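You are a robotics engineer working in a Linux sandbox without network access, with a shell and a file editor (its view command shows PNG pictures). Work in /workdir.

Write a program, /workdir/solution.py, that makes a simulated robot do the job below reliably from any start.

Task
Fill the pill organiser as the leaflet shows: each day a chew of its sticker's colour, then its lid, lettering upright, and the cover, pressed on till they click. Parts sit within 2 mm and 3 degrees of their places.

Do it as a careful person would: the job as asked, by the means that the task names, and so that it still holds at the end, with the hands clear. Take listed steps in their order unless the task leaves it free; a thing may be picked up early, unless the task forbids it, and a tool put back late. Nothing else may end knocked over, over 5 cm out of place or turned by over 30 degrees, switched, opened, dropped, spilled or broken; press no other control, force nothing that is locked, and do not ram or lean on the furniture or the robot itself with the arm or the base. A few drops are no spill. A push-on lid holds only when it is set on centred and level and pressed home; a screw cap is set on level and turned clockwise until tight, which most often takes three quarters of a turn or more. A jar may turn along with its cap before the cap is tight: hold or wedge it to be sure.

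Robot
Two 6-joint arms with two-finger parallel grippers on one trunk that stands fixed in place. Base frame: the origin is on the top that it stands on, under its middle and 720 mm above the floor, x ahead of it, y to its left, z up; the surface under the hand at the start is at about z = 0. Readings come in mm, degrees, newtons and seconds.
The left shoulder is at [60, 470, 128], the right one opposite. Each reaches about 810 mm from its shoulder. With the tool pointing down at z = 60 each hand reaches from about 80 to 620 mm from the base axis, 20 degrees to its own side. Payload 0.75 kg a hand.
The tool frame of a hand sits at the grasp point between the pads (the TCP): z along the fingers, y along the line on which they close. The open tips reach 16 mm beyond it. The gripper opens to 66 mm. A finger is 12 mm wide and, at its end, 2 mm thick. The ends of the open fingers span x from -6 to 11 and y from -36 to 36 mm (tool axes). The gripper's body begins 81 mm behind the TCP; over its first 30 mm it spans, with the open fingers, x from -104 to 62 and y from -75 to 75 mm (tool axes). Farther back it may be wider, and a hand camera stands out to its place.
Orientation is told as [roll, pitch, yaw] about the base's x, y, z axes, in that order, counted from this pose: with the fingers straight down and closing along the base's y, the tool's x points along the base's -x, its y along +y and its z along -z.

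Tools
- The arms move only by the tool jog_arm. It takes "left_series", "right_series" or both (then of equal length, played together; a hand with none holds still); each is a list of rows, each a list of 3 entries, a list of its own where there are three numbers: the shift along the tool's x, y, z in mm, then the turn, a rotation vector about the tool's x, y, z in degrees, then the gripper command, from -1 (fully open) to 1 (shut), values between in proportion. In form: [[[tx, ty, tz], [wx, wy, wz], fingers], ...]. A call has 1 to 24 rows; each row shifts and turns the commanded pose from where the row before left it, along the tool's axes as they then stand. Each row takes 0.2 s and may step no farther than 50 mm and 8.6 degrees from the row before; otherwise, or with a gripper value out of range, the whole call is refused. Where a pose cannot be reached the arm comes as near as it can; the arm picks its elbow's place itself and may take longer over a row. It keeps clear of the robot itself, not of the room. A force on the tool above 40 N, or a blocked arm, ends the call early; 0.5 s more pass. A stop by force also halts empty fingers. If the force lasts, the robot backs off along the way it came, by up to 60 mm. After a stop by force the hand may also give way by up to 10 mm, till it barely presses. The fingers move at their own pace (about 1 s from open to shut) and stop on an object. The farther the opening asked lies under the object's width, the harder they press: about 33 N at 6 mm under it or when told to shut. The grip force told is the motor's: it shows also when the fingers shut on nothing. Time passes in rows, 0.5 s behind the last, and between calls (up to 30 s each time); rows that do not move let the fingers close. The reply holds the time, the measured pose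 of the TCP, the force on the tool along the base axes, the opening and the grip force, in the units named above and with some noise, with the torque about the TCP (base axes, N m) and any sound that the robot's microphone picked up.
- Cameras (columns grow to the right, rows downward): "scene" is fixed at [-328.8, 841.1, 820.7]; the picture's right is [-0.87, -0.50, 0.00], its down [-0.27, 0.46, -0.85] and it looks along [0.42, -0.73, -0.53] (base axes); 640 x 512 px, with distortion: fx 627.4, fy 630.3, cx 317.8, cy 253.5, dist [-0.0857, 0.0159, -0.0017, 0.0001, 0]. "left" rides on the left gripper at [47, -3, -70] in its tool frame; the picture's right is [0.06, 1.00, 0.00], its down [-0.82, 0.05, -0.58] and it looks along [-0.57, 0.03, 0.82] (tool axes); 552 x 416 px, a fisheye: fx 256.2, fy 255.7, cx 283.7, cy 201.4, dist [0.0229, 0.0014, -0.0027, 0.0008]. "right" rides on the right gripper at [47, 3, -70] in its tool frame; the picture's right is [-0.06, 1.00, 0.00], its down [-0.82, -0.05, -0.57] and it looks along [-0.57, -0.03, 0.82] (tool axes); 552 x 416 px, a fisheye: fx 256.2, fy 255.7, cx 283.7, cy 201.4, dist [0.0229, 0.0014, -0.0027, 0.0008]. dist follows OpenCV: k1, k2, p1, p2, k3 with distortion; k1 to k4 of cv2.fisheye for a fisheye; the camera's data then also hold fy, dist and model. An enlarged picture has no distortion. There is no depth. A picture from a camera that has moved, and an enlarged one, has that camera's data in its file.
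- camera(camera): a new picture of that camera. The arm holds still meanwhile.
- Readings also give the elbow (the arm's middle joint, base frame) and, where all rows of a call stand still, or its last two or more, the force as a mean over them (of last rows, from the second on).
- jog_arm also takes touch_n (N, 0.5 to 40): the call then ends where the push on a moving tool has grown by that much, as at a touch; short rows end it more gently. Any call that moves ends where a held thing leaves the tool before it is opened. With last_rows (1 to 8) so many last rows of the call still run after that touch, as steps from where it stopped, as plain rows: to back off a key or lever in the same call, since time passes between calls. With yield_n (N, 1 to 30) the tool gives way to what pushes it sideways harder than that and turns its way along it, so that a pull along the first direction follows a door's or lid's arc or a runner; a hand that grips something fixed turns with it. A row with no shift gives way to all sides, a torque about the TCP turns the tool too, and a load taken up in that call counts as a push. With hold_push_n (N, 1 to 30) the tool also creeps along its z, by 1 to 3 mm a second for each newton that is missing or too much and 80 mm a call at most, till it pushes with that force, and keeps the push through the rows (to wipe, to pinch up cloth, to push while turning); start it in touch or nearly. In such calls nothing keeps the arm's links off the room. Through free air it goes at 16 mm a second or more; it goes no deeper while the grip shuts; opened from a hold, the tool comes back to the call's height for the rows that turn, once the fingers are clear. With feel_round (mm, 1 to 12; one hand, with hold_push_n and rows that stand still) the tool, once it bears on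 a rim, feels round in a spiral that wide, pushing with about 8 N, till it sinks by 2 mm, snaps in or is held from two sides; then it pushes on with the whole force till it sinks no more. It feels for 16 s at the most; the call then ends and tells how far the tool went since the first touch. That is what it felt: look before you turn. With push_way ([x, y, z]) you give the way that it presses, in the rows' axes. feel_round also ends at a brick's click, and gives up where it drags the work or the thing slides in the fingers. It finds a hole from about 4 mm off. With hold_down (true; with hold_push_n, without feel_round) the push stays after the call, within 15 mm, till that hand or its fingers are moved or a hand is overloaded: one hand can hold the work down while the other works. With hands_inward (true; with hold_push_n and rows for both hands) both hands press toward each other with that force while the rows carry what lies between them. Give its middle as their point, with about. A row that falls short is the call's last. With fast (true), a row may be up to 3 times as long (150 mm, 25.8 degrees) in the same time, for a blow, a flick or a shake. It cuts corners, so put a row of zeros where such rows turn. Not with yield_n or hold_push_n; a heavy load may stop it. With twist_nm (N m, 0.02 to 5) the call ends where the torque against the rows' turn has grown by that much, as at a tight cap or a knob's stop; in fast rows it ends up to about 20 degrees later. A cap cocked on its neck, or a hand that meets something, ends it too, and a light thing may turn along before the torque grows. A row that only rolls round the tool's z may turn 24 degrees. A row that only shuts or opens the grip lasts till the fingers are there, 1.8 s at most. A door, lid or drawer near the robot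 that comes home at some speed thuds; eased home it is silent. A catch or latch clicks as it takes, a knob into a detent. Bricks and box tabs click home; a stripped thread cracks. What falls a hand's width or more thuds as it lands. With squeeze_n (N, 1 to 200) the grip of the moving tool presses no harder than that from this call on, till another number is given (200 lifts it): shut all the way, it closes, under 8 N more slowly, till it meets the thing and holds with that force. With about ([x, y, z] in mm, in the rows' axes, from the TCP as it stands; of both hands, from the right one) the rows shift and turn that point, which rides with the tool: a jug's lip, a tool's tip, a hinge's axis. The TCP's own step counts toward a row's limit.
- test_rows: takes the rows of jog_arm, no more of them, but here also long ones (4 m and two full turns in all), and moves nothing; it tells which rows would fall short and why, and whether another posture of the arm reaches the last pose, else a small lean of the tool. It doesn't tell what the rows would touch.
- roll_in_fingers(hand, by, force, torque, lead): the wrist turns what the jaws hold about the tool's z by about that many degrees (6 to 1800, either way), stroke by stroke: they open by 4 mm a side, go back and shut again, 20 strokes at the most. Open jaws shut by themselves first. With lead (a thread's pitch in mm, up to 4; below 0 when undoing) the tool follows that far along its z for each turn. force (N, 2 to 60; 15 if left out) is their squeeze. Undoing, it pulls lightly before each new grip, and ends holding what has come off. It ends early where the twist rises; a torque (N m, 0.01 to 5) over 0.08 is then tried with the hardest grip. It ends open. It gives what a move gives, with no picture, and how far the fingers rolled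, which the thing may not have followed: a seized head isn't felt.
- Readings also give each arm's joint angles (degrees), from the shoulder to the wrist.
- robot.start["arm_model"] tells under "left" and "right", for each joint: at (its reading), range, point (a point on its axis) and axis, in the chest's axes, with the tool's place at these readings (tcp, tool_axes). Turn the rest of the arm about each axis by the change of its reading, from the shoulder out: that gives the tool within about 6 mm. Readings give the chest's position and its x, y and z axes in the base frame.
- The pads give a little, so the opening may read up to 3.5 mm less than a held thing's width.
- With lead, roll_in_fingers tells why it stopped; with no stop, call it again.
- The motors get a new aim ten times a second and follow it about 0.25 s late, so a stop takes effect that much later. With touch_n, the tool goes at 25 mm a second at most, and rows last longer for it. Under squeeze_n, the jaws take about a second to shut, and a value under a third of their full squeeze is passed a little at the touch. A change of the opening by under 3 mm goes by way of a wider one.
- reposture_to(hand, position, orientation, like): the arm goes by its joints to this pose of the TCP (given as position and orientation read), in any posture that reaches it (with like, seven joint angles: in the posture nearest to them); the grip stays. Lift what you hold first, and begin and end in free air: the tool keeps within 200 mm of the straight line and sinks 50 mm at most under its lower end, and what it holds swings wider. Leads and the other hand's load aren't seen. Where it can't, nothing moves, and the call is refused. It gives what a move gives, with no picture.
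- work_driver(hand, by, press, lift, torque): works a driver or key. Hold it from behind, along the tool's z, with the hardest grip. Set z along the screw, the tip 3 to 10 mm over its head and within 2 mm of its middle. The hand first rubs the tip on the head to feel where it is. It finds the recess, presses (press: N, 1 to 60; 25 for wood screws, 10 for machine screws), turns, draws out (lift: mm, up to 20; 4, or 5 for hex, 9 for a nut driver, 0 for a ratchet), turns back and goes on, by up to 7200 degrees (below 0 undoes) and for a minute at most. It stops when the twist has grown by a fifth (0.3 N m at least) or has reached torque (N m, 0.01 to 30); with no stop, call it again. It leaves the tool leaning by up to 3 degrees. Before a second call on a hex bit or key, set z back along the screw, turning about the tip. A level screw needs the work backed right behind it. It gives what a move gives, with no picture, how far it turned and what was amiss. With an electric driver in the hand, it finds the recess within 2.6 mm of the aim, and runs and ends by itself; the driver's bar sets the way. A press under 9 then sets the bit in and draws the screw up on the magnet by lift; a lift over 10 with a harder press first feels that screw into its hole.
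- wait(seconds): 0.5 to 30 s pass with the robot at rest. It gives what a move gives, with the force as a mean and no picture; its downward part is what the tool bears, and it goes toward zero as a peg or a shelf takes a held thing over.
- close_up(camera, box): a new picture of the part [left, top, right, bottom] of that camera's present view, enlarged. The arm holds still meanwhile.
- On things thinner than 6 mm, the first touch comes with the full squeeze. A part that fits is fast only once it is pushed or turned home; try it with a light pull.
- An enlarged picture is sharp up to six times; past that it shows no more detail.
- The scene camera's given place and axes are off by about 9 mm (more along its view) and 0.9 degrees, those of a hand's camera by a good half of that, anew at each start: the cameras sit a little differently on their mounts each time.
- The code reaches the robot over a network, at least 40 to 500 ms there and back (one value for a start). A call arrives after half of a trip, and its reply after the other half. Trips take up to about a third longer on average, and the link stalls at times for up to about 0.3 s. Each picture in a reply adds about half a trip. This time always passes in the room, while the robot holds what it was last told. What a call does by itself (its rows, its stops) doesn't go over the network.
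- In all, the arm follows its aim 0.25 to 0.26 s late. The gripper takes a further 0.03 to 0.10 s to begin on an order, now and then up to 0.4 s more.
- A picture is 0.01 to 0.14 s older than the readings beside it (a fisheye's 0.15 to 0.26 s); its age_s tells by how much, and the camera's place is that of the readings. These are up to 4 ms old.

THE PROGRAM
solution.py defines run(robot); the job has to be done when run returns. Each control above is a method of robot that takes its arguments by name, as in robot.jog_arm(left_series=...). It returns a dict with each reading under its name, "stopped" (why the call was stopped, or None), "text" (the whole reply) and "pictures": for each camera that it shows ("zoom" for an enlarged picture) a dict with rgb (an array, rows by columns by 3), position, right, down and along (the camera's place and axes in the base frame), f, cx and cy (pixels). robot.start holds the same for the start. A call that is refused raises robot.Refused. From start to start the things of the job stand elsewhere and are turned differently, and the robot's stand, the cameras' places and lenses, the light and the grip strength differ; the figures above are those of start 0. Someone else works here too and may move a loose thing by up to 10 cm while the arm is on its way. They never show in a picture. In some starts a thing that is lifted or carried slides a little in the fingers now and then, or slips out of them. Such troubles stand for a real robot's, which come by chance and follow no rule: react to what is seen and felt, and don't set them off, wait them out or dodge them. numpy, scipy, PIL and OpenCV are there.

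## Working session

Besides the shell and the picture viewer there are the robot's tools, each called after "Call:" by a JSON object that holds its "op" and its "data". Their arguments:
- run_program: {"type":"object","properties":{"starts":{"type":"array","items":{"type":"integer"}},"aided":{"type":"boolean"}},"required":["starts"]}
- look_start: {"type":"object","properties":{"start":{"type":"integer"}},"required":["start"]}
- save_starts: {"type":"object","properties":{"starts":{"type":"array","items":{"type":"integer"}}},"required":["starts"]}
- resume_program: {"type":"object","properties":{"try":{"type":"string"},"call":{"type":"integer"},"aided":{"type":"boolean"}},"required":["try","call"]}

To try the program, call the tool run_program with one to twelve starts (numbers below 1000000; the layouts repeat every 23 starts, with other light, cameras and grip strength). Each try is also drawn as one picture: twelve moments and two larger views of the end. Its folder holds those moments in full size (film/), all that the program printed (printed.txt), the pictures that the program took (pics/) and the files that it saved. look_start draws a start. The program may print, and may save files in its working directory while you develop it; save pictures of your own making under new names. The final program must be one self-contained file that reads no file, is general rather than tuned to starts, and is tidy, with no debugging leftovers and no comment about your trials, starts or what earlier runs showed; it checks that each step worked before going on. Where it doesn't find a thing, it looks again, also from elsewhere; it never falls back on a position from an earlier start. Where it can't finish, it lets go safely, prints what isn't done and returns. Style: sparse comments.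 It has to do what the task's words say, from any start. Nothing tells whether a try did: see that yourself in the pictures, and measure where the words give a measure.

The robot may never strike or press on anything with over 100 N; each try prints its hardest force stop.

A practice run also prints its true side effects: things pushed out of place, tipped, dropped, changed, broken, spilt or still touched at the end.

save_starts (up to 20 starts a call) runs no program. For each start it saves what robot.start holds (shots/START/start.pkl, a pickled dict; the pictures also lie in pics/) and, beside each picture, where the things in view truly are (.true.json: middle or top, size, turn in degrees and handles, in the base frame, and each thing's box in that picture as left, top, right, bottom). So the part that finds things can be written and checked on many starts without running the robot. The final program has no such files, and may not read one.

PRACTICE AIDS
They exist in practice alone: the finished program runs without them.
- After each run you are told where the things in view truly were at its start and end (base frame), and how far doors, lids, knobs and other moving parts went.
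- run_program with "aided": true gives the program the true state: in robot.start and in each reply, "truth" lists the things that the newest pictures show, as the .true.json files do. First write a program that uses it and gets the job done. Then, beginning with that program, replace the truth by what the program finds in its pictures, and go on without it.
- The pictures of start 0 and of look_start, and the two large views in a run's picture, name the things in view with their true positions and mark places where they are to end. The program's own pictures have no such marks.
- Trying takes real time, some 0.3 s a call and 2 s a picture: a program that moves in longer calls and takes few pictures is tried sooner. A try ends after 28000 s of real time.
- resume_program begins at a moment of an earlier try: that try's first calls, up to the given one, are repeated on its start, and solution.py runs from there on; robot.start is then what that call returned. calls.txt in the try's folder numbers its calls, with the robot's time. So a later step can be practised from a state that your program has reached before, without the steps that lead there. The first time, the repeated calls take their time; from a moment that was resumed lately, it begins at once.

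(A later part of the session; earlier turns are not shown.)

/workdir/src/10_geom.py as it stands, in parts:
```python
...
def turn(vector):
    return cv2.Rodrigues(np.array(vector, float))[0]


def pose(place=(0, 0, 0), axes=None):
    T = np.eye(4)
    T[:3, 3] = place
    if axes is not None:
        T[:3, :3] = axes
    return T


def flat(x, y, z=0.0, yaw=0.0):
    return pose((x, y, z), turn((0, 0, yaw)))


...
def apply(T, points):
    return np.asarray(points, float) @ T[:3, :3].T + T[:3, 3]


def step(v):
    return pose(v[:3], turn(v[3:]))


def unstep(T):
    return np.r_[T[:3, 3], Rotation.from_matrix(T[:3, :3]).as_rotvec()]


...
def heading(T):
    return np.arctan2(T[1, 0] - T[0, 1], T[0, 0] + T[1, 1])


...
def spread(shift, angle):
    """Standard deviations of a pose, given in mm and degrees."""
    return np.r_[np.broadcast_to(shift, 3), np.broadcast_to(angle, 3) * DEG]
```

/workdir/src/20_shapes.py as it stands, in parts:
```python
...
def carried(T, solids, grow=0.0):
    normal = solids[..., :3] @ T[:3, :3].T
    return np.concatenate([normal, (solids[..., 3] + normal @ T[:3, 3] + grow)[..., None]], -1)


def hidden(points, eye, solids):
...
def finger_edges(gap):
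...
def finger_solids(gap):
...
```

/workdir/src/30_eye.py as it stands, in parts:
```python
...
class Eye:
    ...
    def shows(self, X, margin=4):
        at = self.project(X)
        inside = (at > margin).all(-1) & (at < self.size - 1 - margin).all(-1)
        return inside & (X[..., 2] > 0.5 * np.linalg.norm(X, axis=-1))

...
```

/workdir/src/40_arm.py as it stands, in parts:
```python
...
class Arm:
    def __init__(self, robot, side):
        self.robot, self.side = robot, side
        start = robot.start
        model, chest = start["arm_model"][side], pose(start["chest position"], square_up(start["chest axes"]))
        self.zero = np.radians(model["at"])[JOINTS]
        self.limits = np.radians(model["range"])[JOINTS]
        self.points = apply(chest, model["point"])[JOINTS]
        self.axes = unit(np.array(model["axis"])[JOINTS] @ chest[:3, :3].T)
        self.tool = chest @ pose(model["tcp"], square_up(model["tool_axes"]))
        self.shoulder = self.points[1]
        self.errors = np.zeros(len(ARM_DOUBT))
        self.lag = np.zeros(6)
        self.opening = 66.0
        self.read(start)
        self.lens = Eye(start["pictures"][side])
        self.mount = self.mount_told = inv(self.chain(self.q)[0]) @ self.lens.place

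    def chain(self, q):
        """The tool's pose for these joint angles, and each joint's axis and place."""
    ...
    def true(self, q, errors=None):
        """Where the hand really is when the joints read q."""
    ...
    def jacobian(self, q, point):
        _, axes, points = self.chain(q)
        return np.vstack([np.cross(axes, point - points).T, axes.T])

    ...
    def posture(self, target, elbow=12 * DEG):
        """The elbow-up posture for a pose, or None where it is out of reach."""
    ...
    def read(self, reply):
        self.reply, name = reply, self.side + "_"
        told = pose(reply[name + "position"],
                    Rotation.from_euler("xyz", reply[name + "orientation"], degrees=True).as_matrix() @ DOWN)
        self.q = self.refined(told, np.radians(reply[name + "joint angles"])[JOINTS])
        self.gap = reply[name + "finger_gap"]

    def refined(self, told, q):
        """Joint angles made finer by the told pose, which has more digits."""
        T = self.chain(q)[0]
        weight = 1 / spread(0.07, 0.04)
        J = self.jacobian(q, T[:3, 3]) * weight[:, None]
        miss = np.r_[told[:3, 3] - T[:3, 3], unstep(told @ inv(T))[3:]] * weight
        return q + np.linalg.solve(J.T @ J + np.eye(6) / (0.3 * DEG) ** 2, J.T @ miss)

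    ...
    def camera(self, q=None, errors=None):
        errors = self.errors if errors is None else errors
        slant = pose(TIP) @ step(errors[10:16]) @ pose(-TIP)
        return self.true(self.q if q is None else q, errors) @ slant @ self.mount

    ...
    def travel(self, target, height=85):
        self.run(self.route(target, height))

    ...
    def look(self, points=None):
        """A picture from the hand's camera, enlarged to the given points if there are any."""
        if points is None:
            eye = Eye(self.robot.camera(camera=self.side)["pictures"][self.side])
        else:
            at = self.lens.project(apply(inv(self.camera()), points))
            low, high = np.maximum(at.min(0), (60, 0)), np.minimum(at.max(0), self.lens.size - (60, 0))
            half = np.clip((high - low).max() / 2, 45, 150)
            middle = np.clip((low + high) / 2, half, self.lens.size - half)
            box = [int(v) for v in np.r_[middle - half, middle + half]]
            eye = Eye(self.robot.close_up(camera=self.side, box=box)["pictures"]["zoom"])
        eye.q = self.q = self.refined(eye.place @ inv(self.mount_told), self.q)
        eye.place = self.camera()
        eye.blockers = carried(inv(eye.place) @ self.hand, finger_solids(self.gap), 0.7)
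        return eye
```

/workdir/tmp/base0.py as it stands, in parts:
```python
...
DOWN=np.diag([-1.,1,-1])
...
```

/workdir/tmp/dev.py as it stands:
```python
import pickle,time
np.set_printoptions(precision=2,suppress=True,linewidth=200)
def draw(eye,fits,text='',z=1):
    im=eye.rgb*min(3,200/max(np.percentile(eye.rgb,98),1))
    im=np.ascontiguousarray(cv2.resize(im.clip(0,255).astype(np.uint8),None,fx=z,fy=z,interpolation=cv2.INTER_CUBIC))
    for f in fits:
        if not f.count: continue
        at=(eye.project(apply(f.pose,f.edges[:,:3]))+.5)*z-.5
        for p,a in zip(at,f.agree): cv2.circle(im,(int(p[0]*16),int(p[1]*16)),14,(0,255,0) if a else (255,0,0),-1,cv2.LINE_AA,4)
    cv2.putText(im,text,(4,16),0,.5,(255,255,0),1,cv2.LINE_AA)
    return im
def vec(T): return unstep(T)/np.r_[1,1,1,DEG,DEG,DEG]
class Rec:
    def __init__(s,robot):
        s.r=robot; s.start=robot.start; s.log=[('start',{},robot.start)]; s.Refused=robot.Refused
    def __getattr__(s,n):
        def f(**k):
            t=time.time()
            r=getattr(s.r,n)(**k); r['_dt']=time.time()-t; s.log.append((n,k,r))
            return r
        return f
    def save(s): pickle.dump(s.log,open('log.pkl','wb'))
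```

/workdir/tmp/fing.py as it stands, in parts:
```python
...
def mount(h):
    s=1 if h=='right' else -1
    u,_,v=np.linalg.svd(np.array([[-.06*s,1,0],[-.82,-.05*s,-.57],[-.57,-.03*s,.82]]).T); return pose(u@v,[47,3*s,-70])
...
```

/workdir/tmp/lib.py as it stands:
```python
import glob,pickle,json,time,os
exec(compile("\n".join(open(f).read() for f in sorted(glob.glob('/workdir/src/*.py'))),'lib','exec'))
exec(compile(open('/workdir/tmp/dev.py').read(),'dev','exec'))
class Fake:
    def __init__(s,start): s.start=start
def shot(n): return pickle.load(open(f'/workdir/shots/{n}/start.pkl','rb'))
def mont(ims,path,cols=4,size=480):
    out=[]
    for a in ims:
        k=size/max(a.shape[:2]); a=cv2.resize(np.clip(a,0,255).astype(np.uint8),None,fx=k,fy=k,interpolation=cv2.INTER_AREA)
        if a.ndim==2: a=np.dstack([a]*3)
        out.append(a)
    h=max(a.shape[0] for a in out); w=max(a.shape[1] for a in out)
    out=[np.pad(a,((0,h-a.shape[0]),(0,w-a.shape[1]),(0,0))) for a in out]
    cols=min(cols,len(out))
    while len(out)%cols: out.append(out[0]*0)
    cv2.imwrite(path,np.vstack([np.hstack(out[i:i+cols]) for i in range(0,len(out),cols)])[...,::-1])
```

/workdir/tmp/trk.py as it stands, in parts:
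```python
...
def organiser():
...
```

```bash
cd /workdir && cat > tmp/t2.py <<'E'
exec(open('/workdir/tmp/lib.py').read())
L=[]
for n in range(23):
    s=shot(n); print(n,s['left_position'],s['left_orientation'],s['right_position'],s['right_orientation'])
    seen={}
    for f in glob.glob(f'shots/{n}/pics/*.true.json'):
        for t in json.load(open(f))['things']: seen[t['name'],tuple(t['centre'])]=t
    L.append(list(seen.values()))
print([len(l) for l in L]); print(set(t['name'] for l in L for t in l))
pickle.dump(L,open('tmp/layouts.pkl','wb'))
def view(x,y,z,yaw,pitch): return flat(x,y,z,yaw*DEG)@pose(axes=turn((0,pitch*DEG,0))@DOWN)
V={'right':[(250,-470,270,0,10),(430,-430,270,0,10),(150,-330,270,90,10),(200,-130,250,90,15),(400,-200,250,90,10),(330,-100,200,0,10),(300,-120,150,160,0)],
'left':[(200,330,270,-90,10),(400,280,270,-20,10),(170,130,260,-90,15),(380,100,250,-90,10),(280,10,190,0,10),(270,10,150,-160,0)]}
g=np.stack(np.meshgrid(np.arange(650,-50,-5.),np.arange(450,-650,-5.),indexing='ij'),-1); G=np.dstack([g,g[...,0]*0+10]).reshape(-1,3)
cnt=np.zeros(len(G)); best=np.zeros(len(G)); s=shot(0)
for side in V:
    a=Arm(Fake(s),side)
    for v in V[side]:
        T=view(*v); q=a.posture(T); print(side,v,None if q is None else q/DEG)
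        C=T@a.mount; X=apply(inv(C),G); r=np.linalg.norm(X,axis=1)
        ok=a.lens.shows(X)&~hidden(X,np.zeros(3),carried(inv(a.mount),finger_solids(66),2))
        res=256/r*np.sqrt((C[2,3]-10)/r)*ok
        cnt+=res>.45; best=np.maximum(best,res)
im=cv2.applyColorMap((cnt.reshape(g.shape[:2])*50).clip(0,255).astype(np.uint8),cv2.COLORMAP_JET); im=cv2.resize(im,None,fx=5,fy=5,interpolation=0)
for l in L:
    for t in l: cv2.circle(im,(int(450-t['centre'][1]),int(650-t['centre'][0])),4,(255,255,255) if 'lid' in t['name'] else (0,0,0),-1)
cv2.imwrite('tmp/a.png',im)
E
python3 tmp/t2.py
```

```text
0 [288.2, -5.8, 217.0] [0.9, 0.5, -0.3] [409.3, -442.2, 283.2] [-0.2, 0.8, 0.1]
1 [279.5, 70.4, 271.3] [0.8, 0.5, -0.3] [381.6, -292.7, 219.3] [-0.4, 0.7, 0.2]
2 [322.2, 143.1, 218.3] [0.7, 0.6, -0.3] [371.1, -189.1, 218.2] [-0.6, 0.6, 0.2]
3 [342.4, 82.8, 243.7] [0.8, 0.6, -0.2] [292.1, -198.9, 306.3] [-0.4, 0.5, 0.3]
4 [347.3, 61.5, 217.4] [0.6, 0.4, -0.3] [293.8, -196.6, 309.4] [-0.4, 0.5, 0.3]
5 [338.8, 96.4, 217.8] [0.7, 0.6, -0.3] [353.2, -222.2, 239.0] [-0.5, 0.5, 0.4]
6 [321.3, 144.5, 218.1] [0.6, 0.6, -0.2] [317.9, -151.6, 218.8] [-0.6, 0.7, 0.2]
7 [396.9, 469.4, 266.5] [0.0, 0.6, 0.0] [314.9, -274.2, 271.7] [-0.5, 0.7, 0.2]
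8 [349.2, 48.4, 216.8] [0.9, 0.6, -0.2] [284.8, -209.7, 284.0] [-0.6, 0.5, 0.3]
9 [340.2, 92.5, 216.9] [0.8, 0.6, -0.2] [371.8, -187.5, 218.5] [-0.6, 0.7, 0.3]
10 [338.4, 98.4, 217.7] [0.8, 0.6, -0.3] [345.2, -235.2, 219.3] [-0.4, 0.6, 0.2]
11 [339.6, 93.4, 217.4] [0.8, 0.5, -0.2] [365.5, -201.1, 218.7] [-0.6, 0.6, 0.2]
12 [287.0, 32.0, 265.0] [0.8, 0.3, -0.2] [273.2, -224.0, 327.7] [-0.6, 0.6, 0.2]
13 [352.9, 222.9, 219.1] [0.5, 0.6, -0.2] [332.8, -115.5, 218.1] [-0.6, 0.6, 0.3]
14 [339.0, 96.5, 217.6] [0.7, 0.5, -0.3] [381.7, -249.4, 218.8] [-0.5, 0.6, 0.2]
15 [366.3, 200.7, 218.7] [0.6, 0.6, -0.2] [317.9, -152.2, 218.3] [-0.7, 0.5, 0.3]
16 [350.8, 36.1, 216.4] [0.8, 0.7, -0.3] [326.1, -261.2, 269.4] [-0.5, 0.6, 0.1]
17 [329.8, 125.7, 255.3] [0.6, 0.5, -0.2] [310.7, -166.8, 267.9] [-0.7, 0.5, 0.3]
18 [348.7, 53.1, 217.0] [0.8, 0.6, -0.3] [395.8, -470.6, 210.2] [0.0, 0.8, 0.0]
19 [396.4, 470.8, 258.3] [-0.1, 0.8, 0.1] [362.4, -358.5, 264.5] [-0.3, 0.7, 0.0]
20 [330.9, 121.2, 242.5] [0.6, 0.6, -0.2] [313.3, -161.5, 242.9] [-0.6, 0.5, 0.4]
21 [334.6, 110.5, 217.7] [0.7, 0.5, -0.4] [261.5, -121.9, 278.9] [-0.8, 0.4, 0.2]
22 [395.4, 469.9, 203.4] [0.1, 0.8, 0.0] [279.1, -424.0, 309.7] [-0.1, 0.7, 0.1]
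[16, 16, 16, 16, 16, 16, 16, 16, 16, 16, 16, 16, 16, 16, 16, 16, 16, 16, 16, 16, 16, 16, 16]
{'price ticket', 'iron chew', 'monday lid', 'lane divider', 'sunday lid', 'organiser cover', 'leaflet', 'wednesday lid', 'friday lid', 'tuesday lid', 'calcium chew', 'pill organiser', 'saturday lid', 'thursday lid', 'zinc chew'}
right (250, -470, 270, 0, 10) [ -0.   -24.9  106.92  -0.01 108.04  -0.06]
right (430, -430, 270, 0, 10) [  5.64  10.19  69.42   1.04 110.39   5.87]
right (150, -330, 270, 90, 10) [ 62.75 -30.17 110.66  -4.83 108.4  -28.47]
right (200, -130, 250, 90, 15) [ 70.34  11.44  72.28  -5.35 110.41 -20.96]
right (400, -200, 250, 90, 10) [ 41.88  20.9   57.6   -7.86 108.09 -50.18]
right (330, -100, 200, 0, 10) [ 50.52  24.85  61.02   7.86 100.47  51.47]
right (300, -120, 150, 160, 0) [  55.58   13.82   86.79   -0.05   79.39 -104.46]
left (200, 330, 270, -90, 10) [ 51.3  -25.04 107.01  -6.51 105.79 -40.1 ]
left (400, 280, 270, -20, 10) [ 28.45  14.02  64.     1.58 111.9    8.86]
left (170, 130, 260, -90, 15) [ 74.32   9.78  72.64  -4.34 112.02 -16.85]
left (380, 100, 250, -90, 10) None
left (280, 10, 190, 0, 10) [ 61.02  38.06  40.52   9.14 106.12  63.15]
left (270, 10, 150, -160, 0) [ 65.47  31.05  59.78  -0.04  89.16 -94.58]
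```

View /workdir/tmp/a.png

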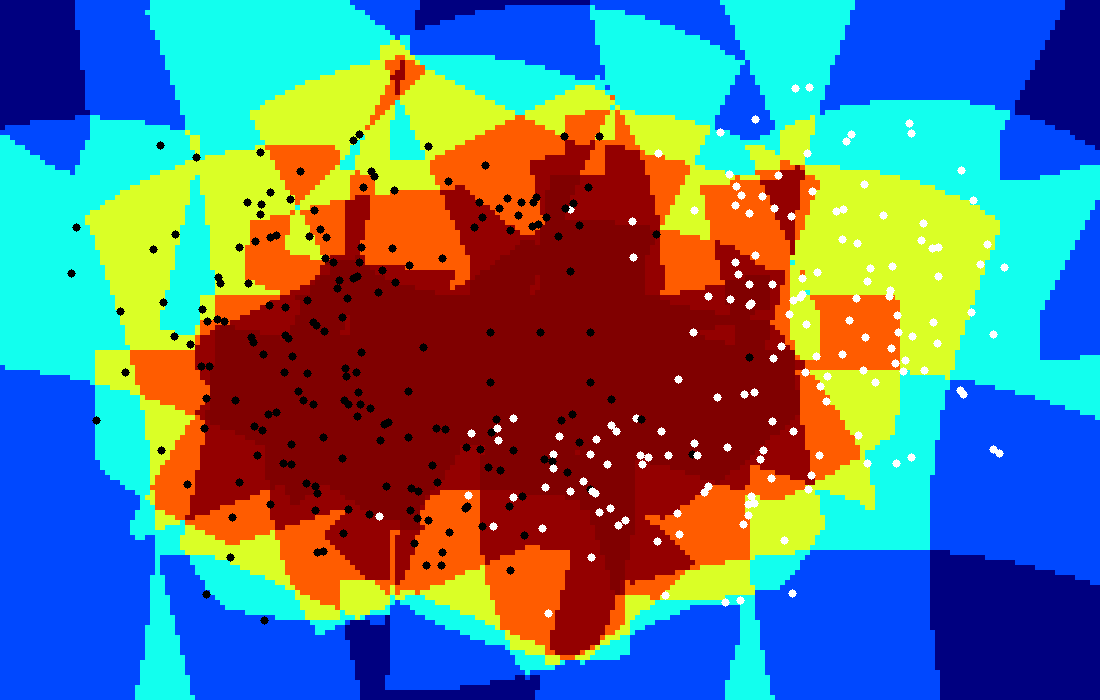

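```bash
cd /workdir && cat > src/50_world.py <<'E'
# ---------------------------------------------------------------- self-calibration

class Reckoning:
    """Learns both arms' errors and the organiser's place from things seen standing on the table."""

    def __init__(self, arms, organiser):
        self.arms, self.sightings = arms, []
        self.first = np.r_[np.zeros(2 * len(ARM_DOUBT)), organiser[:2, 3], heading(organiser)]
        self.prior = np.diag(1 / np.r_[ARM_DOUBT, ARM_DOUBT, 40, 40, 10 * DEG] ** 2)
        self.state, self.info, self.pull = self.first, self.prior, np.zeros(len(self.first))
        self.solve()

    def own(self, arm):
        return self.arms.index(arm) * len(ARM_DOUBT) + np.arange(len(ARM_DOUBT))

    def solve(self):
        self.cov = np.linalg.inv(self.info)
        self.state = self.first + self.cov @ self.pull
        self.organiser = flat(*self.state[-3:-1], 0, self.state[-1])
        for arm in self.arms:
            arm.errors = self.state[self.own(arm)]

    def linear(self, arm, q, seen, pivot, loose):
        """How far the sighting is off its place, and how that changes with the state."""
        def miss(state):
            found = arm.camera(q, state[self.own(arm)]) @ seen
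            place = flat(*found[:2, 3], 0, heading(found)) if loose else flat(*state[-3:-1], 0, state[-1])
            return unstep(pose(-pivot) @ inv(place) @ found @ pose(pivot))
        now, slope = miss(self.state), np.zeros((6, len(self.state)))
        for k in [*self.own(arm), -3, -2, -1]:
            slope[:, k] = (miss(self.state + 1e-5 * np.eye(len(self.state))[k]) - now) / 1e-5
        return now, slope

    def learn(self, arm, q, fit, loose=False):
        noise = 2.5 * np.linalg.inv(fit.info + np.diag(1 / spread(50, 50) ** 2)) + np.diag(spread(0.45, 0.12) ** 2)
        sighting = (arm, q, fit.pose, fit.pivot, loose), noise
        if self.add(*sighting, gate=5):
            self.sightings.append(sighting)
            self.solve()
            return True
        return False

    def add(self, sighting, noise, gate=np.inf):
        rows = slice(2, 5) if sighting[-1] else slice(0, 6)
        miss, slope = (a[rows] for a in self.linear(*sighting))
        noise = noise[rows, rows]
        if miss @ np.linalg.solve(noise + slope @ self.cov @ slope.T, miss) > gate ** 2 * len(miss):
            return False
        weighted = np.linalg.solve(noise, slope).T
        self.info = self.info + weighted @ slope
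        self.pull = self.pull + weighted @ (slope @ (self.state - self.first) - miss)
        return True

    def rework(self):
        self.info, self.pull = self.prior, 0 * self.pull
        for sighting in self.sightings:
            self.add(*sighting)
        self.solve()

    def doubt(self, arm, q, place, pivot, loose=False):
        """The spread to expect of a thing's pose in the camera."""
        _, slope = self.linear(arm, q, inv(arm.camera(q)) @ place, np.array(pivot, float), loose)
        return np.sqrt(np.diag(slope @ self.cov @ slope.T) + spread(0.7, 0.25) ** 2)
E
cat > tmp/mk.sh <<'E'
#!/bin/bash
# usage: mk.sh experiment.py  -> solution.py
cd /workdir; for f in src/*.py; do cat $f; done > solution.py; cat tmp/dev.py "$@" >> solution.py; python3 -m py_compile solution.py
E
chmod +x tmp/mk.sh
cat > tmp/e1.py <<'E'
def view(x,y,z,yaw,pitch): return flat(x,y,z,yaw*DEG)@pose(axes=turn((0,pitch*DEG,0))@DOWN)
V={'right':[(330,-100,200,0,10),(300,-120,150,160,0),(400,-200,250,90,10),(200,-130,250,90,15),(150,-330,270,90,10),(440,-400,270,0,10),(250,-470,270,0,10)],
'left':[(280,10,190,0,10),(270,10,150,-160,0),(370,120,240,-90,10),(170,130,260,-90,15),(400,280,270,-20,10),(200,330,270,-90,10)]}
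def run(robot):
    R=Rec(robot); arms={s:Arm(R,s) for s in('left','right')}
    try:
        arms['right'].travel(view(300,-450,250,0,0),200)
        for side in('left','right'):
            a=arms[side]
            for k,v in enumerate(V[side]):
                a.travel(view(*v),130); a.look()
                if k==3:
                    a.look(apply(a.hand,[(4,-45,16),(4,45,16),(4,0,-10)]))
                print(side,k,vec(inv(view(*v))@a.hand),a.reply['clock'])
    finally: R.save()
E
tmp/mk.sh tmp/e1.py
```

```text
(no output)
```

Call:
{"op": "run_program", "data": {"starts": [0,5], "aided": true}}

```text
start 0: the program ran to its end; ended at 41 s after 29 calls; force stops 0; side effects: none; picture: runs/009_start0/film.png
truly, at the start (base frame, mm): calcium chew middle [345.0, 181.0, 7.0], turned -69.0 degrees; iron chew middle [140.0, 135.0, 7.0], turned -126.0 degrees; calcium chew middle [183.0, -38.0, 7.0], turned -140.0 degrees; zinc chew middle [352.0, 103.0, 7.0], turned -167.0 degrees; iron chew middle [348.0, 287.0, 7.0], turned -123.0 degrees; calcium chew middle [226.0, 66.0, 7.0], turned 55.0 degrees; zinc chew middle [80.0, -60.0, 7.0], turned -177.0 degrees; monday lid middle [256.0, -294.0, 8.0], turned 91.0 degrees; tuesday lid middle [434.0, -341.0, 8.0], turned -75.0 degrees; wednesday lid middle [562.0, -345.0, 8.0], turned 71.0 degrees; thursday lid middle [157.0, -145.0, 8.0], turned 151.0 degrees; friday lid middle [350.0, -343.0, 8.0], turned 74.0 degrees; saturday lid middle [256.0, -513.0, 8.0], turned 51.0 degrees; sunday lid middle [232.0, -186.0, 8.0], turned -5.0 degrees; organiser cover middle [452.0, -57.0, 13.0], turned -78.0 degrees; pill organiser middle [318.0, -90.0, 20.0], turned -90.0 degrees
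truly, at the end (base frame, mm): calcium chew middle [345.0, 181.0, 7.0], turned -69.0 degrees; iron chew middle [140.0, 135.0, 7.0], turned -126.0 degrees; calcium chew middle [183.0, -38.0, 7.0], turned -140.0 degrees; zinc chew middle [352.0, 103.0, 7.0], turned -167.0 degrees; iron chew middle [348.0, 287.0, 7.0], turned -123.0 degrees; calcium chew middle [226.0, 66.0, 7.0], turned 55.0 degrees; zinc chew middle [80.0, -60.0, 7.0], turned -177.0 degrees; monday lid middle [256.0, -294.0, 8.0], turned 91.0 degrees; tuesday lid middle [434.0, -341.0, 8.0], turned -75.0 degrees; wednesday lid middle [562.0, -345.0, 8.0], turned 71.0 degrees; thursday lid middle [157.0, -145.0, 8.0], turned 151.0 degrees; friday lid middle [350.0, -343.0, 8.0], turned 74.0 degrees; saturday lid middle [256.0, -513.0, 8.0], turned 51.0 degrees; sunday lid middle [232.0, -186.0, 8.0], turned -5.0 degrees; organiser cover middle [452.0, -57.0, 13.0], turned -78.0 degrees; price ticket middle [230.0, 304.0, 29.0], turned -90.0 degrees
left 0 [-2.79 -0.41  4.23 -0.26 -0.   -0.16] 2.4
left 1 [-1.01  0.35 -0.23  0.03  0.11 -0.02] 7.8
left 2 [ 0.96  0.58  2.58  0.64 -0.09  0.12] 10.8
left 3 [ 0.14 -2.33 -2.85 -0.68 -0.23  0.16] 13.0
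left 4 [ 1.87  4.7   2.19  0.71  0.54 -0.35] 15.9
left 5 [-0.   -0.29 -2.02 -0.95 -0.32 -0.1 ] 18.7
right 0 [ 1.11 -1.14  7.63  0.94  0.22 -0.19] 22.1
right 1 [ 1.76 -2.18 -0.   -0.08  0.54  0.47] 27.4
right 2 [ 0.61  0.53  1.43 -0.65 -0.27 -0.44] 30.4
right 3 [-2.09  0.01  0.46  0.6   0.15  0.15] 32.6
right 4 [ 2.46  1.24 -1.99  0.64 -0.78  0.15] 34.9
right 5 [-2.15 -1.33  7.62  0.03  1.45  0.19] 38.3
right 6 [ 2.03  0.49 -0.62 -0.34 -0.98 -0.12] 40.4

start 5: the program ran to its end; ended at 48 s after 29 calls; force stops 0; side effects: none; picture: runs/009_start5/film.png
truly, at the start (base frame, mm): calcium chew middle [250.0, 147.0, 7.0], turned -35.0 degrees; iron chew middle [162.0, 39.0, 7.0], turned 28.0 degrees; calcium chew middle [350.0, 143.0, 7.0], turned -3.0 degrees; zinc chew middle [331.0, 233.0, 7.0], turned 1.0 degrees; iron chew middle [141.0, 102.0, 7.0], turned -106.0 degrees; calcium chew middle [251.0, -161.0, 7.0], turned -175.0 degrees; zinc chew middle [385.0, 41.0, 7.0], turned 74.0 degrees; monday lid middle [410.0, -471.0, 8.0], turned -52.0 degrees; tuesday lid middle [406.0, -537.0, 8.0], turned -92.0 degrees; wednesday lid middle [429.0, -182.0, 8.0], turned 92.0 degrees; thursday lid middle [441.0, -120.0, 8.0], turned -81.0 degrees; friday lid middle [274.0, -377.0, 8.0], turned 103.0 degrees; saturday lid middle [318.0, -448.0, 8.0], turned 35.0 degrees; sunday lid middle [440.0, -244.0, 8.0], turned 99.0 degrees; organiser cover middle [161.0, -140.0, 13.0], turned 91.0 degrees; pill organiser middle [318.0, -140.0, 20.0], turned -90.0 degrees
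truly, at the end (base frame, mm): calcium chew middle [250.0, 147.0, 7.0], turned -35.0 degrees; iron chew middle [162.0, 39.0, 7.0], turned 28.0 degrees; calcium chew middle [350.0, 143.0, 7.0], turned -3.0 degrees; zinc chew middle [331.0, 233.0, 7.0], turned 1.0 degrees; iron chew middle [141.0, 102.0, 7.0], turned -106.0 degrees; calcium chew middle [251.0, -161.0, 7.0], turned -175.0 degrees; zinc chew middle [385.0, 41.0, 7.0], turned 74.0 degrees; monday lid middle [410.0, -471.0, 8.0], turned -52.0 degrees; tuesday lid middle [406.0, -537.0, 8.0], turned -92.0 degrees; wednesday lid middle [429.0, -182.0, 8.0], turned 92.0 degrees; thursday lid middle [441.0, -120.0, 8.0], turned -81.0 degrees; friday lid middle [274.0, -377.0, 8.0], turned 103.0 degrees; saturday lid middle [318.0, -448.0, 8.0], turned 35.0 degrees; sunday lid middle [440.0, -244.0, 8.0], turned 99.0 degrees; organiser cover middle [161.0, -140.0, 13.0], turned 91.0 degrees; price ticket middle [230.0, 342.0, 29.0], turned -90.0 degrees
left 0 [ 0.82  0.3   3.29 -0.22 -0.17  0.06] 3.9
left 1 [ 1.82  2.41  2.16  0.59  0.08 -0.24] 9.7
left 2 [ 0.17  1.1   1.12  0.37 -0.27  0.  ] 13.1
left 3 [ 0.11 -4.51 -2.23 -0.72 -0.25 -0.02] 15.6
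left 4 [-1.19  6.62  3.38  0.78  0.35 -0.22] 19.2
left 5 [-0.56  0.01 -2.78 -0.66 -0.14  0.23] 22.4
right 0 [-0.2   1.45  8.29  1.08  0.27 -0.34] 26.2
right 1 [ 0.31 -0.65 -2.77 -0.14 -0.12  0.57] 32.0
right 2 [ 1.33  0.24  1.4   0.17 -0.4  -0.31] 35.5
right 3 [-3.04 -1.13 -2.5   0.33 -0.25  0.02] 38.1
right 4 [ 2.05  5.31 -3.22  0.29 -0.33  0.02] 41.1
right 5 [-5.13 -3.23  7.11  0.03  1.01  0.23] 44.8
right 6 [ 2.74  3.3  -1.83 -0.31 -0.46 -0.02] 47.2
```

```bash
cd /workdir && cat > tmp/t3.py <<'E'
exec(open('/workdir/tmp/lib.py').read())
from scipy.optimize import least_squares
for run,side in (('007_start3','right'),('009_start0','right'),('009_start0','left'),('009_start5','right')):
    log=pickle.load(open(f'runs/{run}/log.pkl','rb')); a=Arm(Fake(log[0][2]),side); T0=a.chain(a.q)[0]
    D=[]; C=np.eye(4); q0=a.q
    for n,k,r in log[1:]:
        if n=='jog_arm' and side+'_series' in k:
            for row in k[side+'_series']: C=C@step(np.r_[row[0],np.radians(row[1])])
            a.read(r); T=a.chain(a.q)[0]
            tau=a.jacobian(a.q,T[:3,3]).T@np.r_[np.array(r[side+'_contact_force'])/1000,r[side+'_torque']]
            D.append((C.copy(),a.q,tau))
    def lags(v): return np.array([a.solve(T0@step(v)@C,q,lambda q:a.chain(q)[0])-q for C,q,_ in D])/DEG
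    tau=np.array([d[2] for d in D])
    def lags(v):
        o=[]
        for C,q,_ in D:
            T=a.chain(q)[0]; t=T0@step(v)@C; o.append(np.linalg.solve(a.jacobian(q,T[:3,3]),np.r_[t[:3,3]-T[:3,3],unstep(t@inv(T))[3:]]))
        return np.array(o)/DEG
    r=least_squares(lambda v:(lags(v[:6])-tau*v[6:]).ravel(),np.zeros(12),x_scale='jac')
    print(run,side,'cmd0',vec(T0@step(r.x[:6])@DOWN4) if 0 else np.r_[(T0@step(r.x[:6]))[:3,3],Rotation.from_matrix((T0@step(r.x[:6]))[:3,:3]@DOWN).as_euler('xyz',degrees=True)],'deg/Nm',r.x[6:],'res',r.fun.reshape(-1,6).std(0))
    L=lags(r.x[:6]); q=np.array([d[1] for d in D])/DEG
    for i in range(min(len(D),14)): print(L[i],tau[i]*r.x[6:],np.diff(q,axis=0,prepend=q0[None]/DEG)[i])
print(log[3][2]['text'])
E
python3 tmp/t3.py
```

```text
007_start3 right cmd0 [ 292.74 -197.85  304.6    -0.86    0.57    0.29] deg/Nm [-0.08 -0.11 -0.11 -0.98 -0.02 -2.51] res [0.18 0.64 0.28 0.25 0.29 0.31]
[ 0.17  0.9  -0.14 -0.04  0.05 -0.51] [-0.02  0.16  0.13 -0.2   0.   -0.07] [  2.06  14.92  16.89  -0.38 -32.82 -86.92]
[ 0.14  0.67  0.22  0.34 -0.41 -0.4 ] [-0.01  0.09  0.02  0.04 -0.01 -0.02] [ 0.02  1.01  0.04  2.01 -1.95 -1.9 ]
[ 0.23  0.66  0.01 -0.17  0.05  0.01] [-0.    0.09  0.03  0.05 -0.01  0.11] [ 0.05  0.23 -0.07  0.08 -0.88  0.02]
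[ 0.32  0.6  -0.33 -0.47  0.15  0.35] [-0.02 -0.06 -0.28 -0.12 -0.03 -0.09] [ 0.06  0.28  0.05 -0.12 -0.02  0.09]
[ 0.24  0.54 -0.23 -0.19 -0.02  0.21] [-0.01 -0.04 -0.3  -0.17 -0.03 -0.07] [ 0.22  0.27 -0.39 -0.71  0.6   0.56]
[ 0.25  0.39 -0.01 -0.4  -0.09  0.43] [-0.   -0.09 -0.33 -0.06 -0.04  0.03] [ 0.14  0.09 -0.5  -0.22  0.5   0.21]
[ 0.27  0.18 -0.27 -0.43  0.35  0.11] [ 0.01 -0.04 -0.05 -0.   -0.   -0.  ] [ 0.12  0.01 -0.03 -0.39 -0.01  0.74]
[ 0.29 -0.02 -0.48 -0.37  0.42  0.27] [ 0.01 -0.19 -0.24 -0.02 -0.01 -0.  ] [ 0.12 -0.02 -0.08 -0.49  0.36  0.27]
[ 0.26 -0.22 -0.07 -0.28  0.    0.37] [ 0.02 -0.1  -0.18 -0.02 -0.01 -0.03] [ 0.17 -0.02 -0.69 -0.51  0.84  0.32]
[ 0.04 -0.42 -0.3  -0.12  0.27  0.05] [ 0.02 -0.2  -0.13 -0.    0.   -0.02] [ 0.08 -0.01 -0.06 -0.59  0.16  0.75]
[-0.13 -0.55 -0.18 -0.24  0.14  0.08] [-0.02 -0.16 -0.01 -0.17  0.02  0.01] [ 0.03 -0.09 -0.06 -0.31  0.56  0.4 ]
[-0.17 -0.79  0.2  -0.29  0.02  0.32] [ 0.02 -0.1   0.04 -0.03  0.02 -0.02] [-0.1   0.02 -0.09 -0.37  0.55  0.19]
[-0.14 -0.79  0.4  -0.32  0.11  0.33] [-0.01 -0.1   0.2  -0.14  0.04  0.  ] [-0.18 -0.21  0.09 -0.41  0.34  0.42]
[-0.07 -0.63  0.26 -0.27  0.29 -0.03] [-0.01 -0.03  0.32 -0.14  0.05 -0.18] [-0.21 -0.38  0.42 -0.47  0.25  0.1 ]
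009_start0 right cmd0 [ 409.99 -442.3   284.39   -0.66    0.4     0.04] deg/Nm [ -0.27   0.26  -0.19  -0.81   0.08 -10.73] res [0.34 0.52 0.22 0.3  0.17 0.28]
[ 0.47 -0.72  0.5  -0.34 -0.39  0.43] [ 0.06 -0.01  0.37  0.2  -0.08  0.11] [  0.12 -21.88  28.07   0.12  -7.2    0.34]
[-0.03  0.56 -1.06  0.14  0.33  0.46] [-0.14  0.26 -0.66  0.11  0.19  0.21] [ 46.1   46.91 -45.2    7.43   5.62  46.43]
[-0.05 -1.14  0.46  0.26 -0.34 -0.61] [ 0.08  0.06  0.62  0.03 -0.19 -0.52] [   4.79  -10.53   23.52   -7.98  -20.19 -155.04]
[-0.14  0.14 -0.39 -0.26 -0.02  0.27] [ 0.02  0.28 -0.59 -0.22  0.17  0.14] [-14.11   6.6  -28.17  -6.66  28.44  53.12]
[-0.1  -1.16  0.41  0.23  0.03  0.16] [-0.12 -0.03  0.59  0.04 -0.19 -0.26] [29.15 -9.15 14.22  1.35  2.13 30.  ]
[-0.77 -0.18  0.42  0.49 -0.13 -0.68] [-0.03  0.03  0.26  0.08 -0.04 -0.24] [ -7.85 -42.85  38.5    0.85  -1.91  -7.63]
[ 0.11  0.36 -0.73 -0.14 -0.04  0.19] [-0.02  0.2  -0.55  0.09  0.13 -0.23] [-53.53  45.13 -44.89   6.96   3.36  38.4 ]
[ 0.32 -0.21  0.01 -0.56 -0.29  0.11] [-0.04  0.12  0.35 -0.17 -0.08 -0.18] [ -9.42 -39.66  41.44  -1.65  -3.93 -10.15]
009_start0 left cmd0 [289.9   -6.03 213.01   1.03   0.73   0.  ] deg/Nm [-0.09  0.14 -0.13 -0.15  0.04  2.05] res [0.29 0.64 0.22 0.39 0.19 0.3 ]
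[-0.21 -0.82  0.73  0.61 -0.29 -0.03] [ 0.06 -0.22  0.61  0.   -0.17  0.06] [ -3.44  -8.19  22.15   8.7  -10.12  -0.94]
[-0.05 -0.52  0.15  0.13 -0.1  -0.26] [ 0.02 -0.12  0.59 -0.   -0.14  0.04] [   4.7    -7.71   19.6    -8.85  -16.77 -157.44]
[-0.07 -0.59 -0.52 -0.34  0.2   0.32] [-0.    0.36 -0.16 -0.03 -0.02 -0.07] [-14.82  -0.05 -16.12  -6.21  24.21  52.96]
[-0.4  -0.31  0.5   0.42 -0.15  0.24] [-0.05 -0.01  0.4  -0.01 -0.08  0.01] [ 24.23 -21.3   28.41   1.45  -1.34  24.8 ]
[ 0.48  0.97 -0.62 -0.41 -0.23  0.67] [ 0.    0.2  -0.44  0.02  0.08  0.07] [-47.51   4.05  -7.16   6.99  -0.35  25.12]
[ 0.26  0.71  0.3  -0.26 -0.33 -0.02] [-0.01  0.    0.28 -0.01 -0.03 -0.04] [ 24.56 -39.25  41.91  -9.13  -6.08 -47.87]
009_start5 right cmd0 [ 354.23 -222.26  240.22   -0.65    0.23    0.19] deg/Nm [ 0.04  0.29 -0.22 -1.61  0.13  3.34] res [0.47 0.48 0.19 0.22 0.34 0.48]
[ 0.75 -0.55  0.16 -0.42  0.12  0.68] [ 0.01 -0.03  0.48 -0.28 -0.19  0.03] [-36.17 -27.63  26.59   0.43   0.12 -35.54]
[-0.06  0.24 -0.81  0.25  0.35  0.52] [ 0.01  0.31 -0.75  0.32  0.28 -0.02] [ 46.9   48.02 -46.56   7.01   6.1   47.13]
[ 0.16 -1.15  0.69 -0.21 -0.76 -0.2 ] [ 0.   -0.02  0.74 -0.13 -0.28  0.14] [   4.49  -11.57   24.47   -7.4   -20.06 -155.36]
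[-0.06  0.61 -1.   -0.2   0.44  0.48] [-0.01  0.21 -0.72 -0.18  0.28 -0.1 ] [-13.77   6.06 -26.87  -7.7   26.86  53.46]
[ 0.14 -1.02  0.78  0.14  0.11  0.57] [ 0.01  0.01  0.77  0.11 -0.36  0.22] [28.76 -7.97 11.93  2.14  3.61 29.56]
[-1.07 -0.14  0.66  0.09 -0.54 -0.76] [ 0.01  0.02  0.41 -0.33 -0.06 -0.03] [ -6.4  -43.08  39.34   0.79  -1.5   -6.18]
[ 0.18  0.08 -0.56 -0.18  0.11  0.56] [ 0.    0.31 -0.74  0.17  0.22 -0.01] [-54.99  45.25 -45.03   6.49   2.21  36.92]
[ 0.01 -0.59  0.33 -0.81 -0.45 -0.01] [ 0.01  0.02  0.41 -0.47 -0.07 -0.  ] [ -8.42 -39.86  41.5   -1.3   -3.12  -9.05]
taken
```

```bash
cd /workdir && cat > tmp/t4.py <<'E'
exec(open('/workdir/tmp/lib.py').read())
import sys
def replay(run):
    log=pickle.load(open(f'runs/{run}/log.pkl','rb')); arms={s:Arm(Fake(log[0][2]),s) for s in('left','right')}
    out=[]
    for n,k,r in log[1:]:
        if n=='jog_arm':
            for a in arms.values(): a.read(r)
        elif n in('camera','close_up') and k['camera']!='scene':
            a=arms[k['camera']]; e=Eye(list(r['pictures'].values())[0]); e.q=a.refined(e.place@inv(a.mount_told),a.q); e.arm=a; e.gap=a.gap; e.truth=r.get('truth'); out.append(e)
    return log,arms,out
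if __name__=='__main__':
  for run in sys.argv[1:]:
    log,arms,eyes=replay(run); print(type(log[0][2]['truth']))
    tr=log[0][2]['truth']; tr=tr['things'] if isinstance(tr,dict) else tr
    org=[t for t in tr if t['name']=='pill organiser'][0]['centre']
    for e in eyes:
        if e.model is None:
            a=e.arm; fits=[Fit(e,lambda _:finger_edges(e.gap),inv(a.mount)@pose((0,0,dz)),spread(5,.2),9,TIP) for dz in(-8,0,8)]
            f=max(fits,key=lambda f:f.share); print(a.side,f.share,vec(a.mount@f.pose)); a.mount=inv(f.pose)
    W=Reckoning(list(arms.values()),flat(org[0],org[1])); ims=[]
    for e in eyes:
        if e.model is None: continue
        a=e.arm; e.blockers=carried(inv(a.mount),finger_solids(e.gap),.7); t=time.time()
        d=W.doubt(a,e.q,W.organiser,(0,0,20)); g=inv(a.camera(e.q))@W.organiser
        f=Fit(e,organiser_edges,g,d,min(30,3*np.linalg.norm(d[:2])),(0,0,20))
        ok=f.share>.5 and f.count>150 and W.learn(a,e.q,f)
        print(a.side,d/np.r_[1,1,1,DEG,DEG,DEG],round(f.share,2),f.count,ok,vec(inv(g)@f.pose),vec(W.organiser)[[0,1,5]],round(time.time()-t,2)); ims.append(draw(e,[f]))
    W.rework(); print(vec(W.organiser),org)
    for s,n in W.sightings: print(s[0].side,W.linear(*s)[0]/np.r_[1,1,1,DEG,DEG,DEG])
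    print((W.state[:44].reshape(2,22)/ARM_DOUBT))
    mont(ims,'tmp/a.png',4,480)
E
python3 tmp/t4.py 009_start0 009_start5
```

```text
<class 'list'>
left 0.9375 [ 1.65 -1.23 -3.71  0.19 -0.13 -0.08]
right 0.8108108108108109 [ 4.73  1.49 -5.07  0.07  0.12 -0.04]
left [44.11 43.18 20.59  2.89  2.29 10.29] 0.93 548 True [-10.69   1.68   0.47  -0.93   2.1   -0.36] [319.64 -82.2    0.13] 0.15
left [1.98 2.29 2.22 0.95 1.06 0.4 ] 0.97 925 True [ 3.68 -1.97  1.82 -0.38  0.77  0.2 ] [327.52 -79.76   0.35] 0.12
left [4.53 3.45 1.32 0.36 0.44 0.3 ] 0.94 795 True [ 0.06 -0.69  3.58 -0.43  0.18  0.32] [329.18 -76.95   0.46] 0.1
left [1.17 1.83 2.56 0.36 0.34 0.27] 0.97 619 True [-0.02  2.05 -5.34  0.17  0.08 -0.07] [328.06 -79.23   0.03] 0.05
left [1.81 1.07 2.02 0.31 0.32 0.26] 0.97 433 True [-3.46  1.26 -5.42  0.06 -0.26  0.28] [331.44 -80.73   0.8 ] 0.04
left [0.96 0.89 2.08 0.32 0.32 0.27] 0.78 569 True [-4.42 -0.6  -4.7   0.14 -0.01 -0.03] [343.03 -76.95   2.14] 0.05
right [19.91 17.34 15.55  2.68  2.52  2.61] 0.83 797 True [-25.39  16.78  -4.96  -1.65   0.03   0.36] [340.07 -76.67   1.92] 0.09
right [2.01 2.04 1.79 0.8  0.95 0.35] 0.8 631 True [ 1.77 -5.19 -2.23 -1.8  -1.42  0.42] [341.42 -75.44   2.07] 0.05
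right [1.95 1.98 1.15 0.37 0.43 0.3 ] 0.33 265 False [ 3.38 -7.57 -0.73  0.28  0.09 -0.1 ] [341.42 -75.44   2.07] 0.04
right [1.96 1.67 1.27 0.35 0.47 0.29] 0.74 447 True [-3.46  5.86 -0.6   0.12  0.03 -0.19] [332.62 -78.61   1.14] 0.05
right [1.49 1.26 3.08 0.46 0.34 0.28] 0.33 186 False [-1.74  0.12 -5.07 -0.23  0.    0.02] [332.62 -78.61   1.14] 0.03
right [2.47 2.08 1.91 0.35 0.33 0.27] 0.35 137 False [ 1.94  1.56  1.02 -0.05  0.01 -0.02] [332.62 -78.61   1.14] 0.03
right [2.91 2.32 3.04 0.35 0.46 0.27] 0.44 62 False [-0.32 -0.05  0.51  0.11  0.01 -0.06] [332.62 -78.61   1.14] 0.03
[332.25 -78.47   0.     0.     0.     1.09] [318.0, -90.0, 20.0]
left [-1.07  0.12 -0.97 -0.21 -0.85 -0.1 ]
left [ 0.73 -0.28  0.39  0.37 -0.16 -0.24]
left [0.78 0.74 1.65 0.08 0.14 0.34]
left [ 0.05  1.55  1.81 -0.13  0.15  0.09]
left [ 0.87 -0.31 -0.03 -0.22  0.03  0.26]
left [-1.71 -0.31 -0.14 -0.05 -0.2   0.08]
right [-0.4   0.12  0.82 -0.81 -0.02 -0.09]
right [ 0.39 -0.33 -0.45 -0.23 -0.31 -0.01]
right [ 0.23  0.58 -0.36 -0.09 -0.31 -0.16]
[[-0.21 -0.24  0.04 -1.56 -0.13  0.19  0.52 -0.59  1.08 -0.72 -1.29 -0.92 -0.15  1.4  -0.12  0.09 -0.18  1.48  0.16  0.04  0.17  0.33]
 [-2.57 -1.61  0.91  0.44 -0.07 -0.75  0.33 -0.02  0.37 -1.29 -0.46 -0.28  0.1   1.16 -1.34 -0.11  0.17 -1.49 -0.51  1.41  0.5  -0.34]]
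<class 'list'>
left 0.9789473684210527 [ 1.94 -0.47  2.74 -0.27  0.11 -0.  ]
right 1.0 [ 3.06 -3.03 -4.79 -0.01  0.01 -0.16]
left [44.72 43.22 22.65  2.89  2.29 10.29] 0.98 337 True [ 5.86 14.53 -2.56  1.75 -0.32  2.14] [ 320.91 -137.59    1.69] 0.06
left [2.21 2.08 2.75 0.97 1.2  0.47] 0.98 866 True [ 1.17 -0.83  1.13 -0.57  1.83  0.34] [ 328.78 -137.58    1.35] 0.06
left [4.37 3.53 1.48 0.38 0.44 0.31] 0.89 774 True [ 1.77 -2.07  0.05  0.1   0.12 -0.05] [ 328.41 -138.52    0.52] 0.06
left [1.24 1.96 3.03 0.37 0.34 0.27] 0.89 543 True [ 1.48  0.43  0.92 -0.1   0.26  0.01] [ 326.57 -140.71    0.21] 0.05
left [1.84 1.1  2.18 0.31 0.32 0.27] 0.97 170 True [ 1.4   0.09 -1.29 -0.   -0.05  0.  ] [ 324.62 -140.28    0.  ] 0.04
left [1.04 0.92 2.34 0.32 0.32 0.27] 0.72 567 True [ 0.61  0.03 -0.96  0.02  0.15  0.08] [ 324.76 -140.15   -0.  ] 0.05
right [19.8  17.32 13.39  2.72  2.49  2.62] 0.97 940 True [-6.1   2.4  -1.79  0.31 -0.98  0.82] [ 317.78 -143.11   -0.64] 0.14
right [2.   2.16 1.64 0.79 0.92 0.35] 0.91 810 True [ 0.74  0.07 -0.52 -0.25  0.04 -0.13] [ 318.86 -142.59   -0.54] 0.08
right [1.69 1.72 0.97 0.33 0.41 0.29] 0.97 762 True [-0.74  0.51  0.69  0.19  0.12  0.04] [ 319.2  -142.39   -0.51] 0.05
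right [1.11 1.34 1.02 0.32 0.33 0.27] 0.97 682 True [ 0.2   0.26 -0.4  -0.    0.01 -0.12] [ 319.02 -142.31   -0.52] 0.05
right [1.08 1.14 2.57 0.41 0.32 0.26] 0.95 463 True [ 0.37  0.33 -0.26 -0.01  0.16 -0.03] [ 319.05 -142.37   -0.52] 0.04
right [1.19 1.18 1.22 0.3  0.32 0.26] 1.0 527 True [-0.35  0.4   1.42  0.02 -0.01  0.06] [ 319.45 -141.87   -0.48] 0.05
right [0.88 0.93 1.22 0.28 0.32 0.26] 0.99 248 True [ 0.12  0.81  1.31  0.03  0.06 -0.06] [ 319.57 -141.85   -0.47] 0.05
[ 319.56 -141.79    0.      0.      0.     -0.48] [318.0, -140.0, 20.0]
left [ 0.04 -0.26 -0.08 -0.21 -1.31  0.09]
left [ 0.39 -0.05 -0.05 -0.15  0.41 -0.04]
left [-0.62 -0.12 -0.04  0.04  0.2  -0.1 ]
left [ 0.31 -0.43 -0.29 -0.08  0.42 -0.04]
left [-0.03 -0.3  -0.42 -0.07 -0.02  0.  ]
left [ 0.27 -0.37 -0.37 -0.07  0.07  0.05]
right [-0.1  -0.18  0.05  0.05 -0.68  0.04]
right [ 0.02  0.05 -0.07 -0.05 -0.38  0.03]
right [ 0.08 -0.01  0.04  0.06 -0.22  0.03]
right [ 0.04  0.22 -0.15  0.05 -0.12 -0.09]
right [ 0.63  0.2  -0.68 -0.03  0.07 -0.03]
right [ 0.02 -0.48  0.15 -0.14 -0.16  0.03]
right [ 0.01  0.42  0.36 -0.04  0.02 -0.06]
[[ 0.5   0.28 -0.17 -0.14 -0.94 -1.14  0.12  0.07 -0.1   0.02 -0.53  0.24 -0.05  0.76  0.11  0.19 -0.08  0.18  0.21  0.36 -0.41  0.02]
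 [-0.47 -0.15  0.05  0.07  0.14  0.37 -0.02 -0.04  0.11 -0.18 -0.19  0.31 -0.07  0.12  0.05  0.03  0.07 -0.18  0.35 -0.27  0.64 -0.02]]
```

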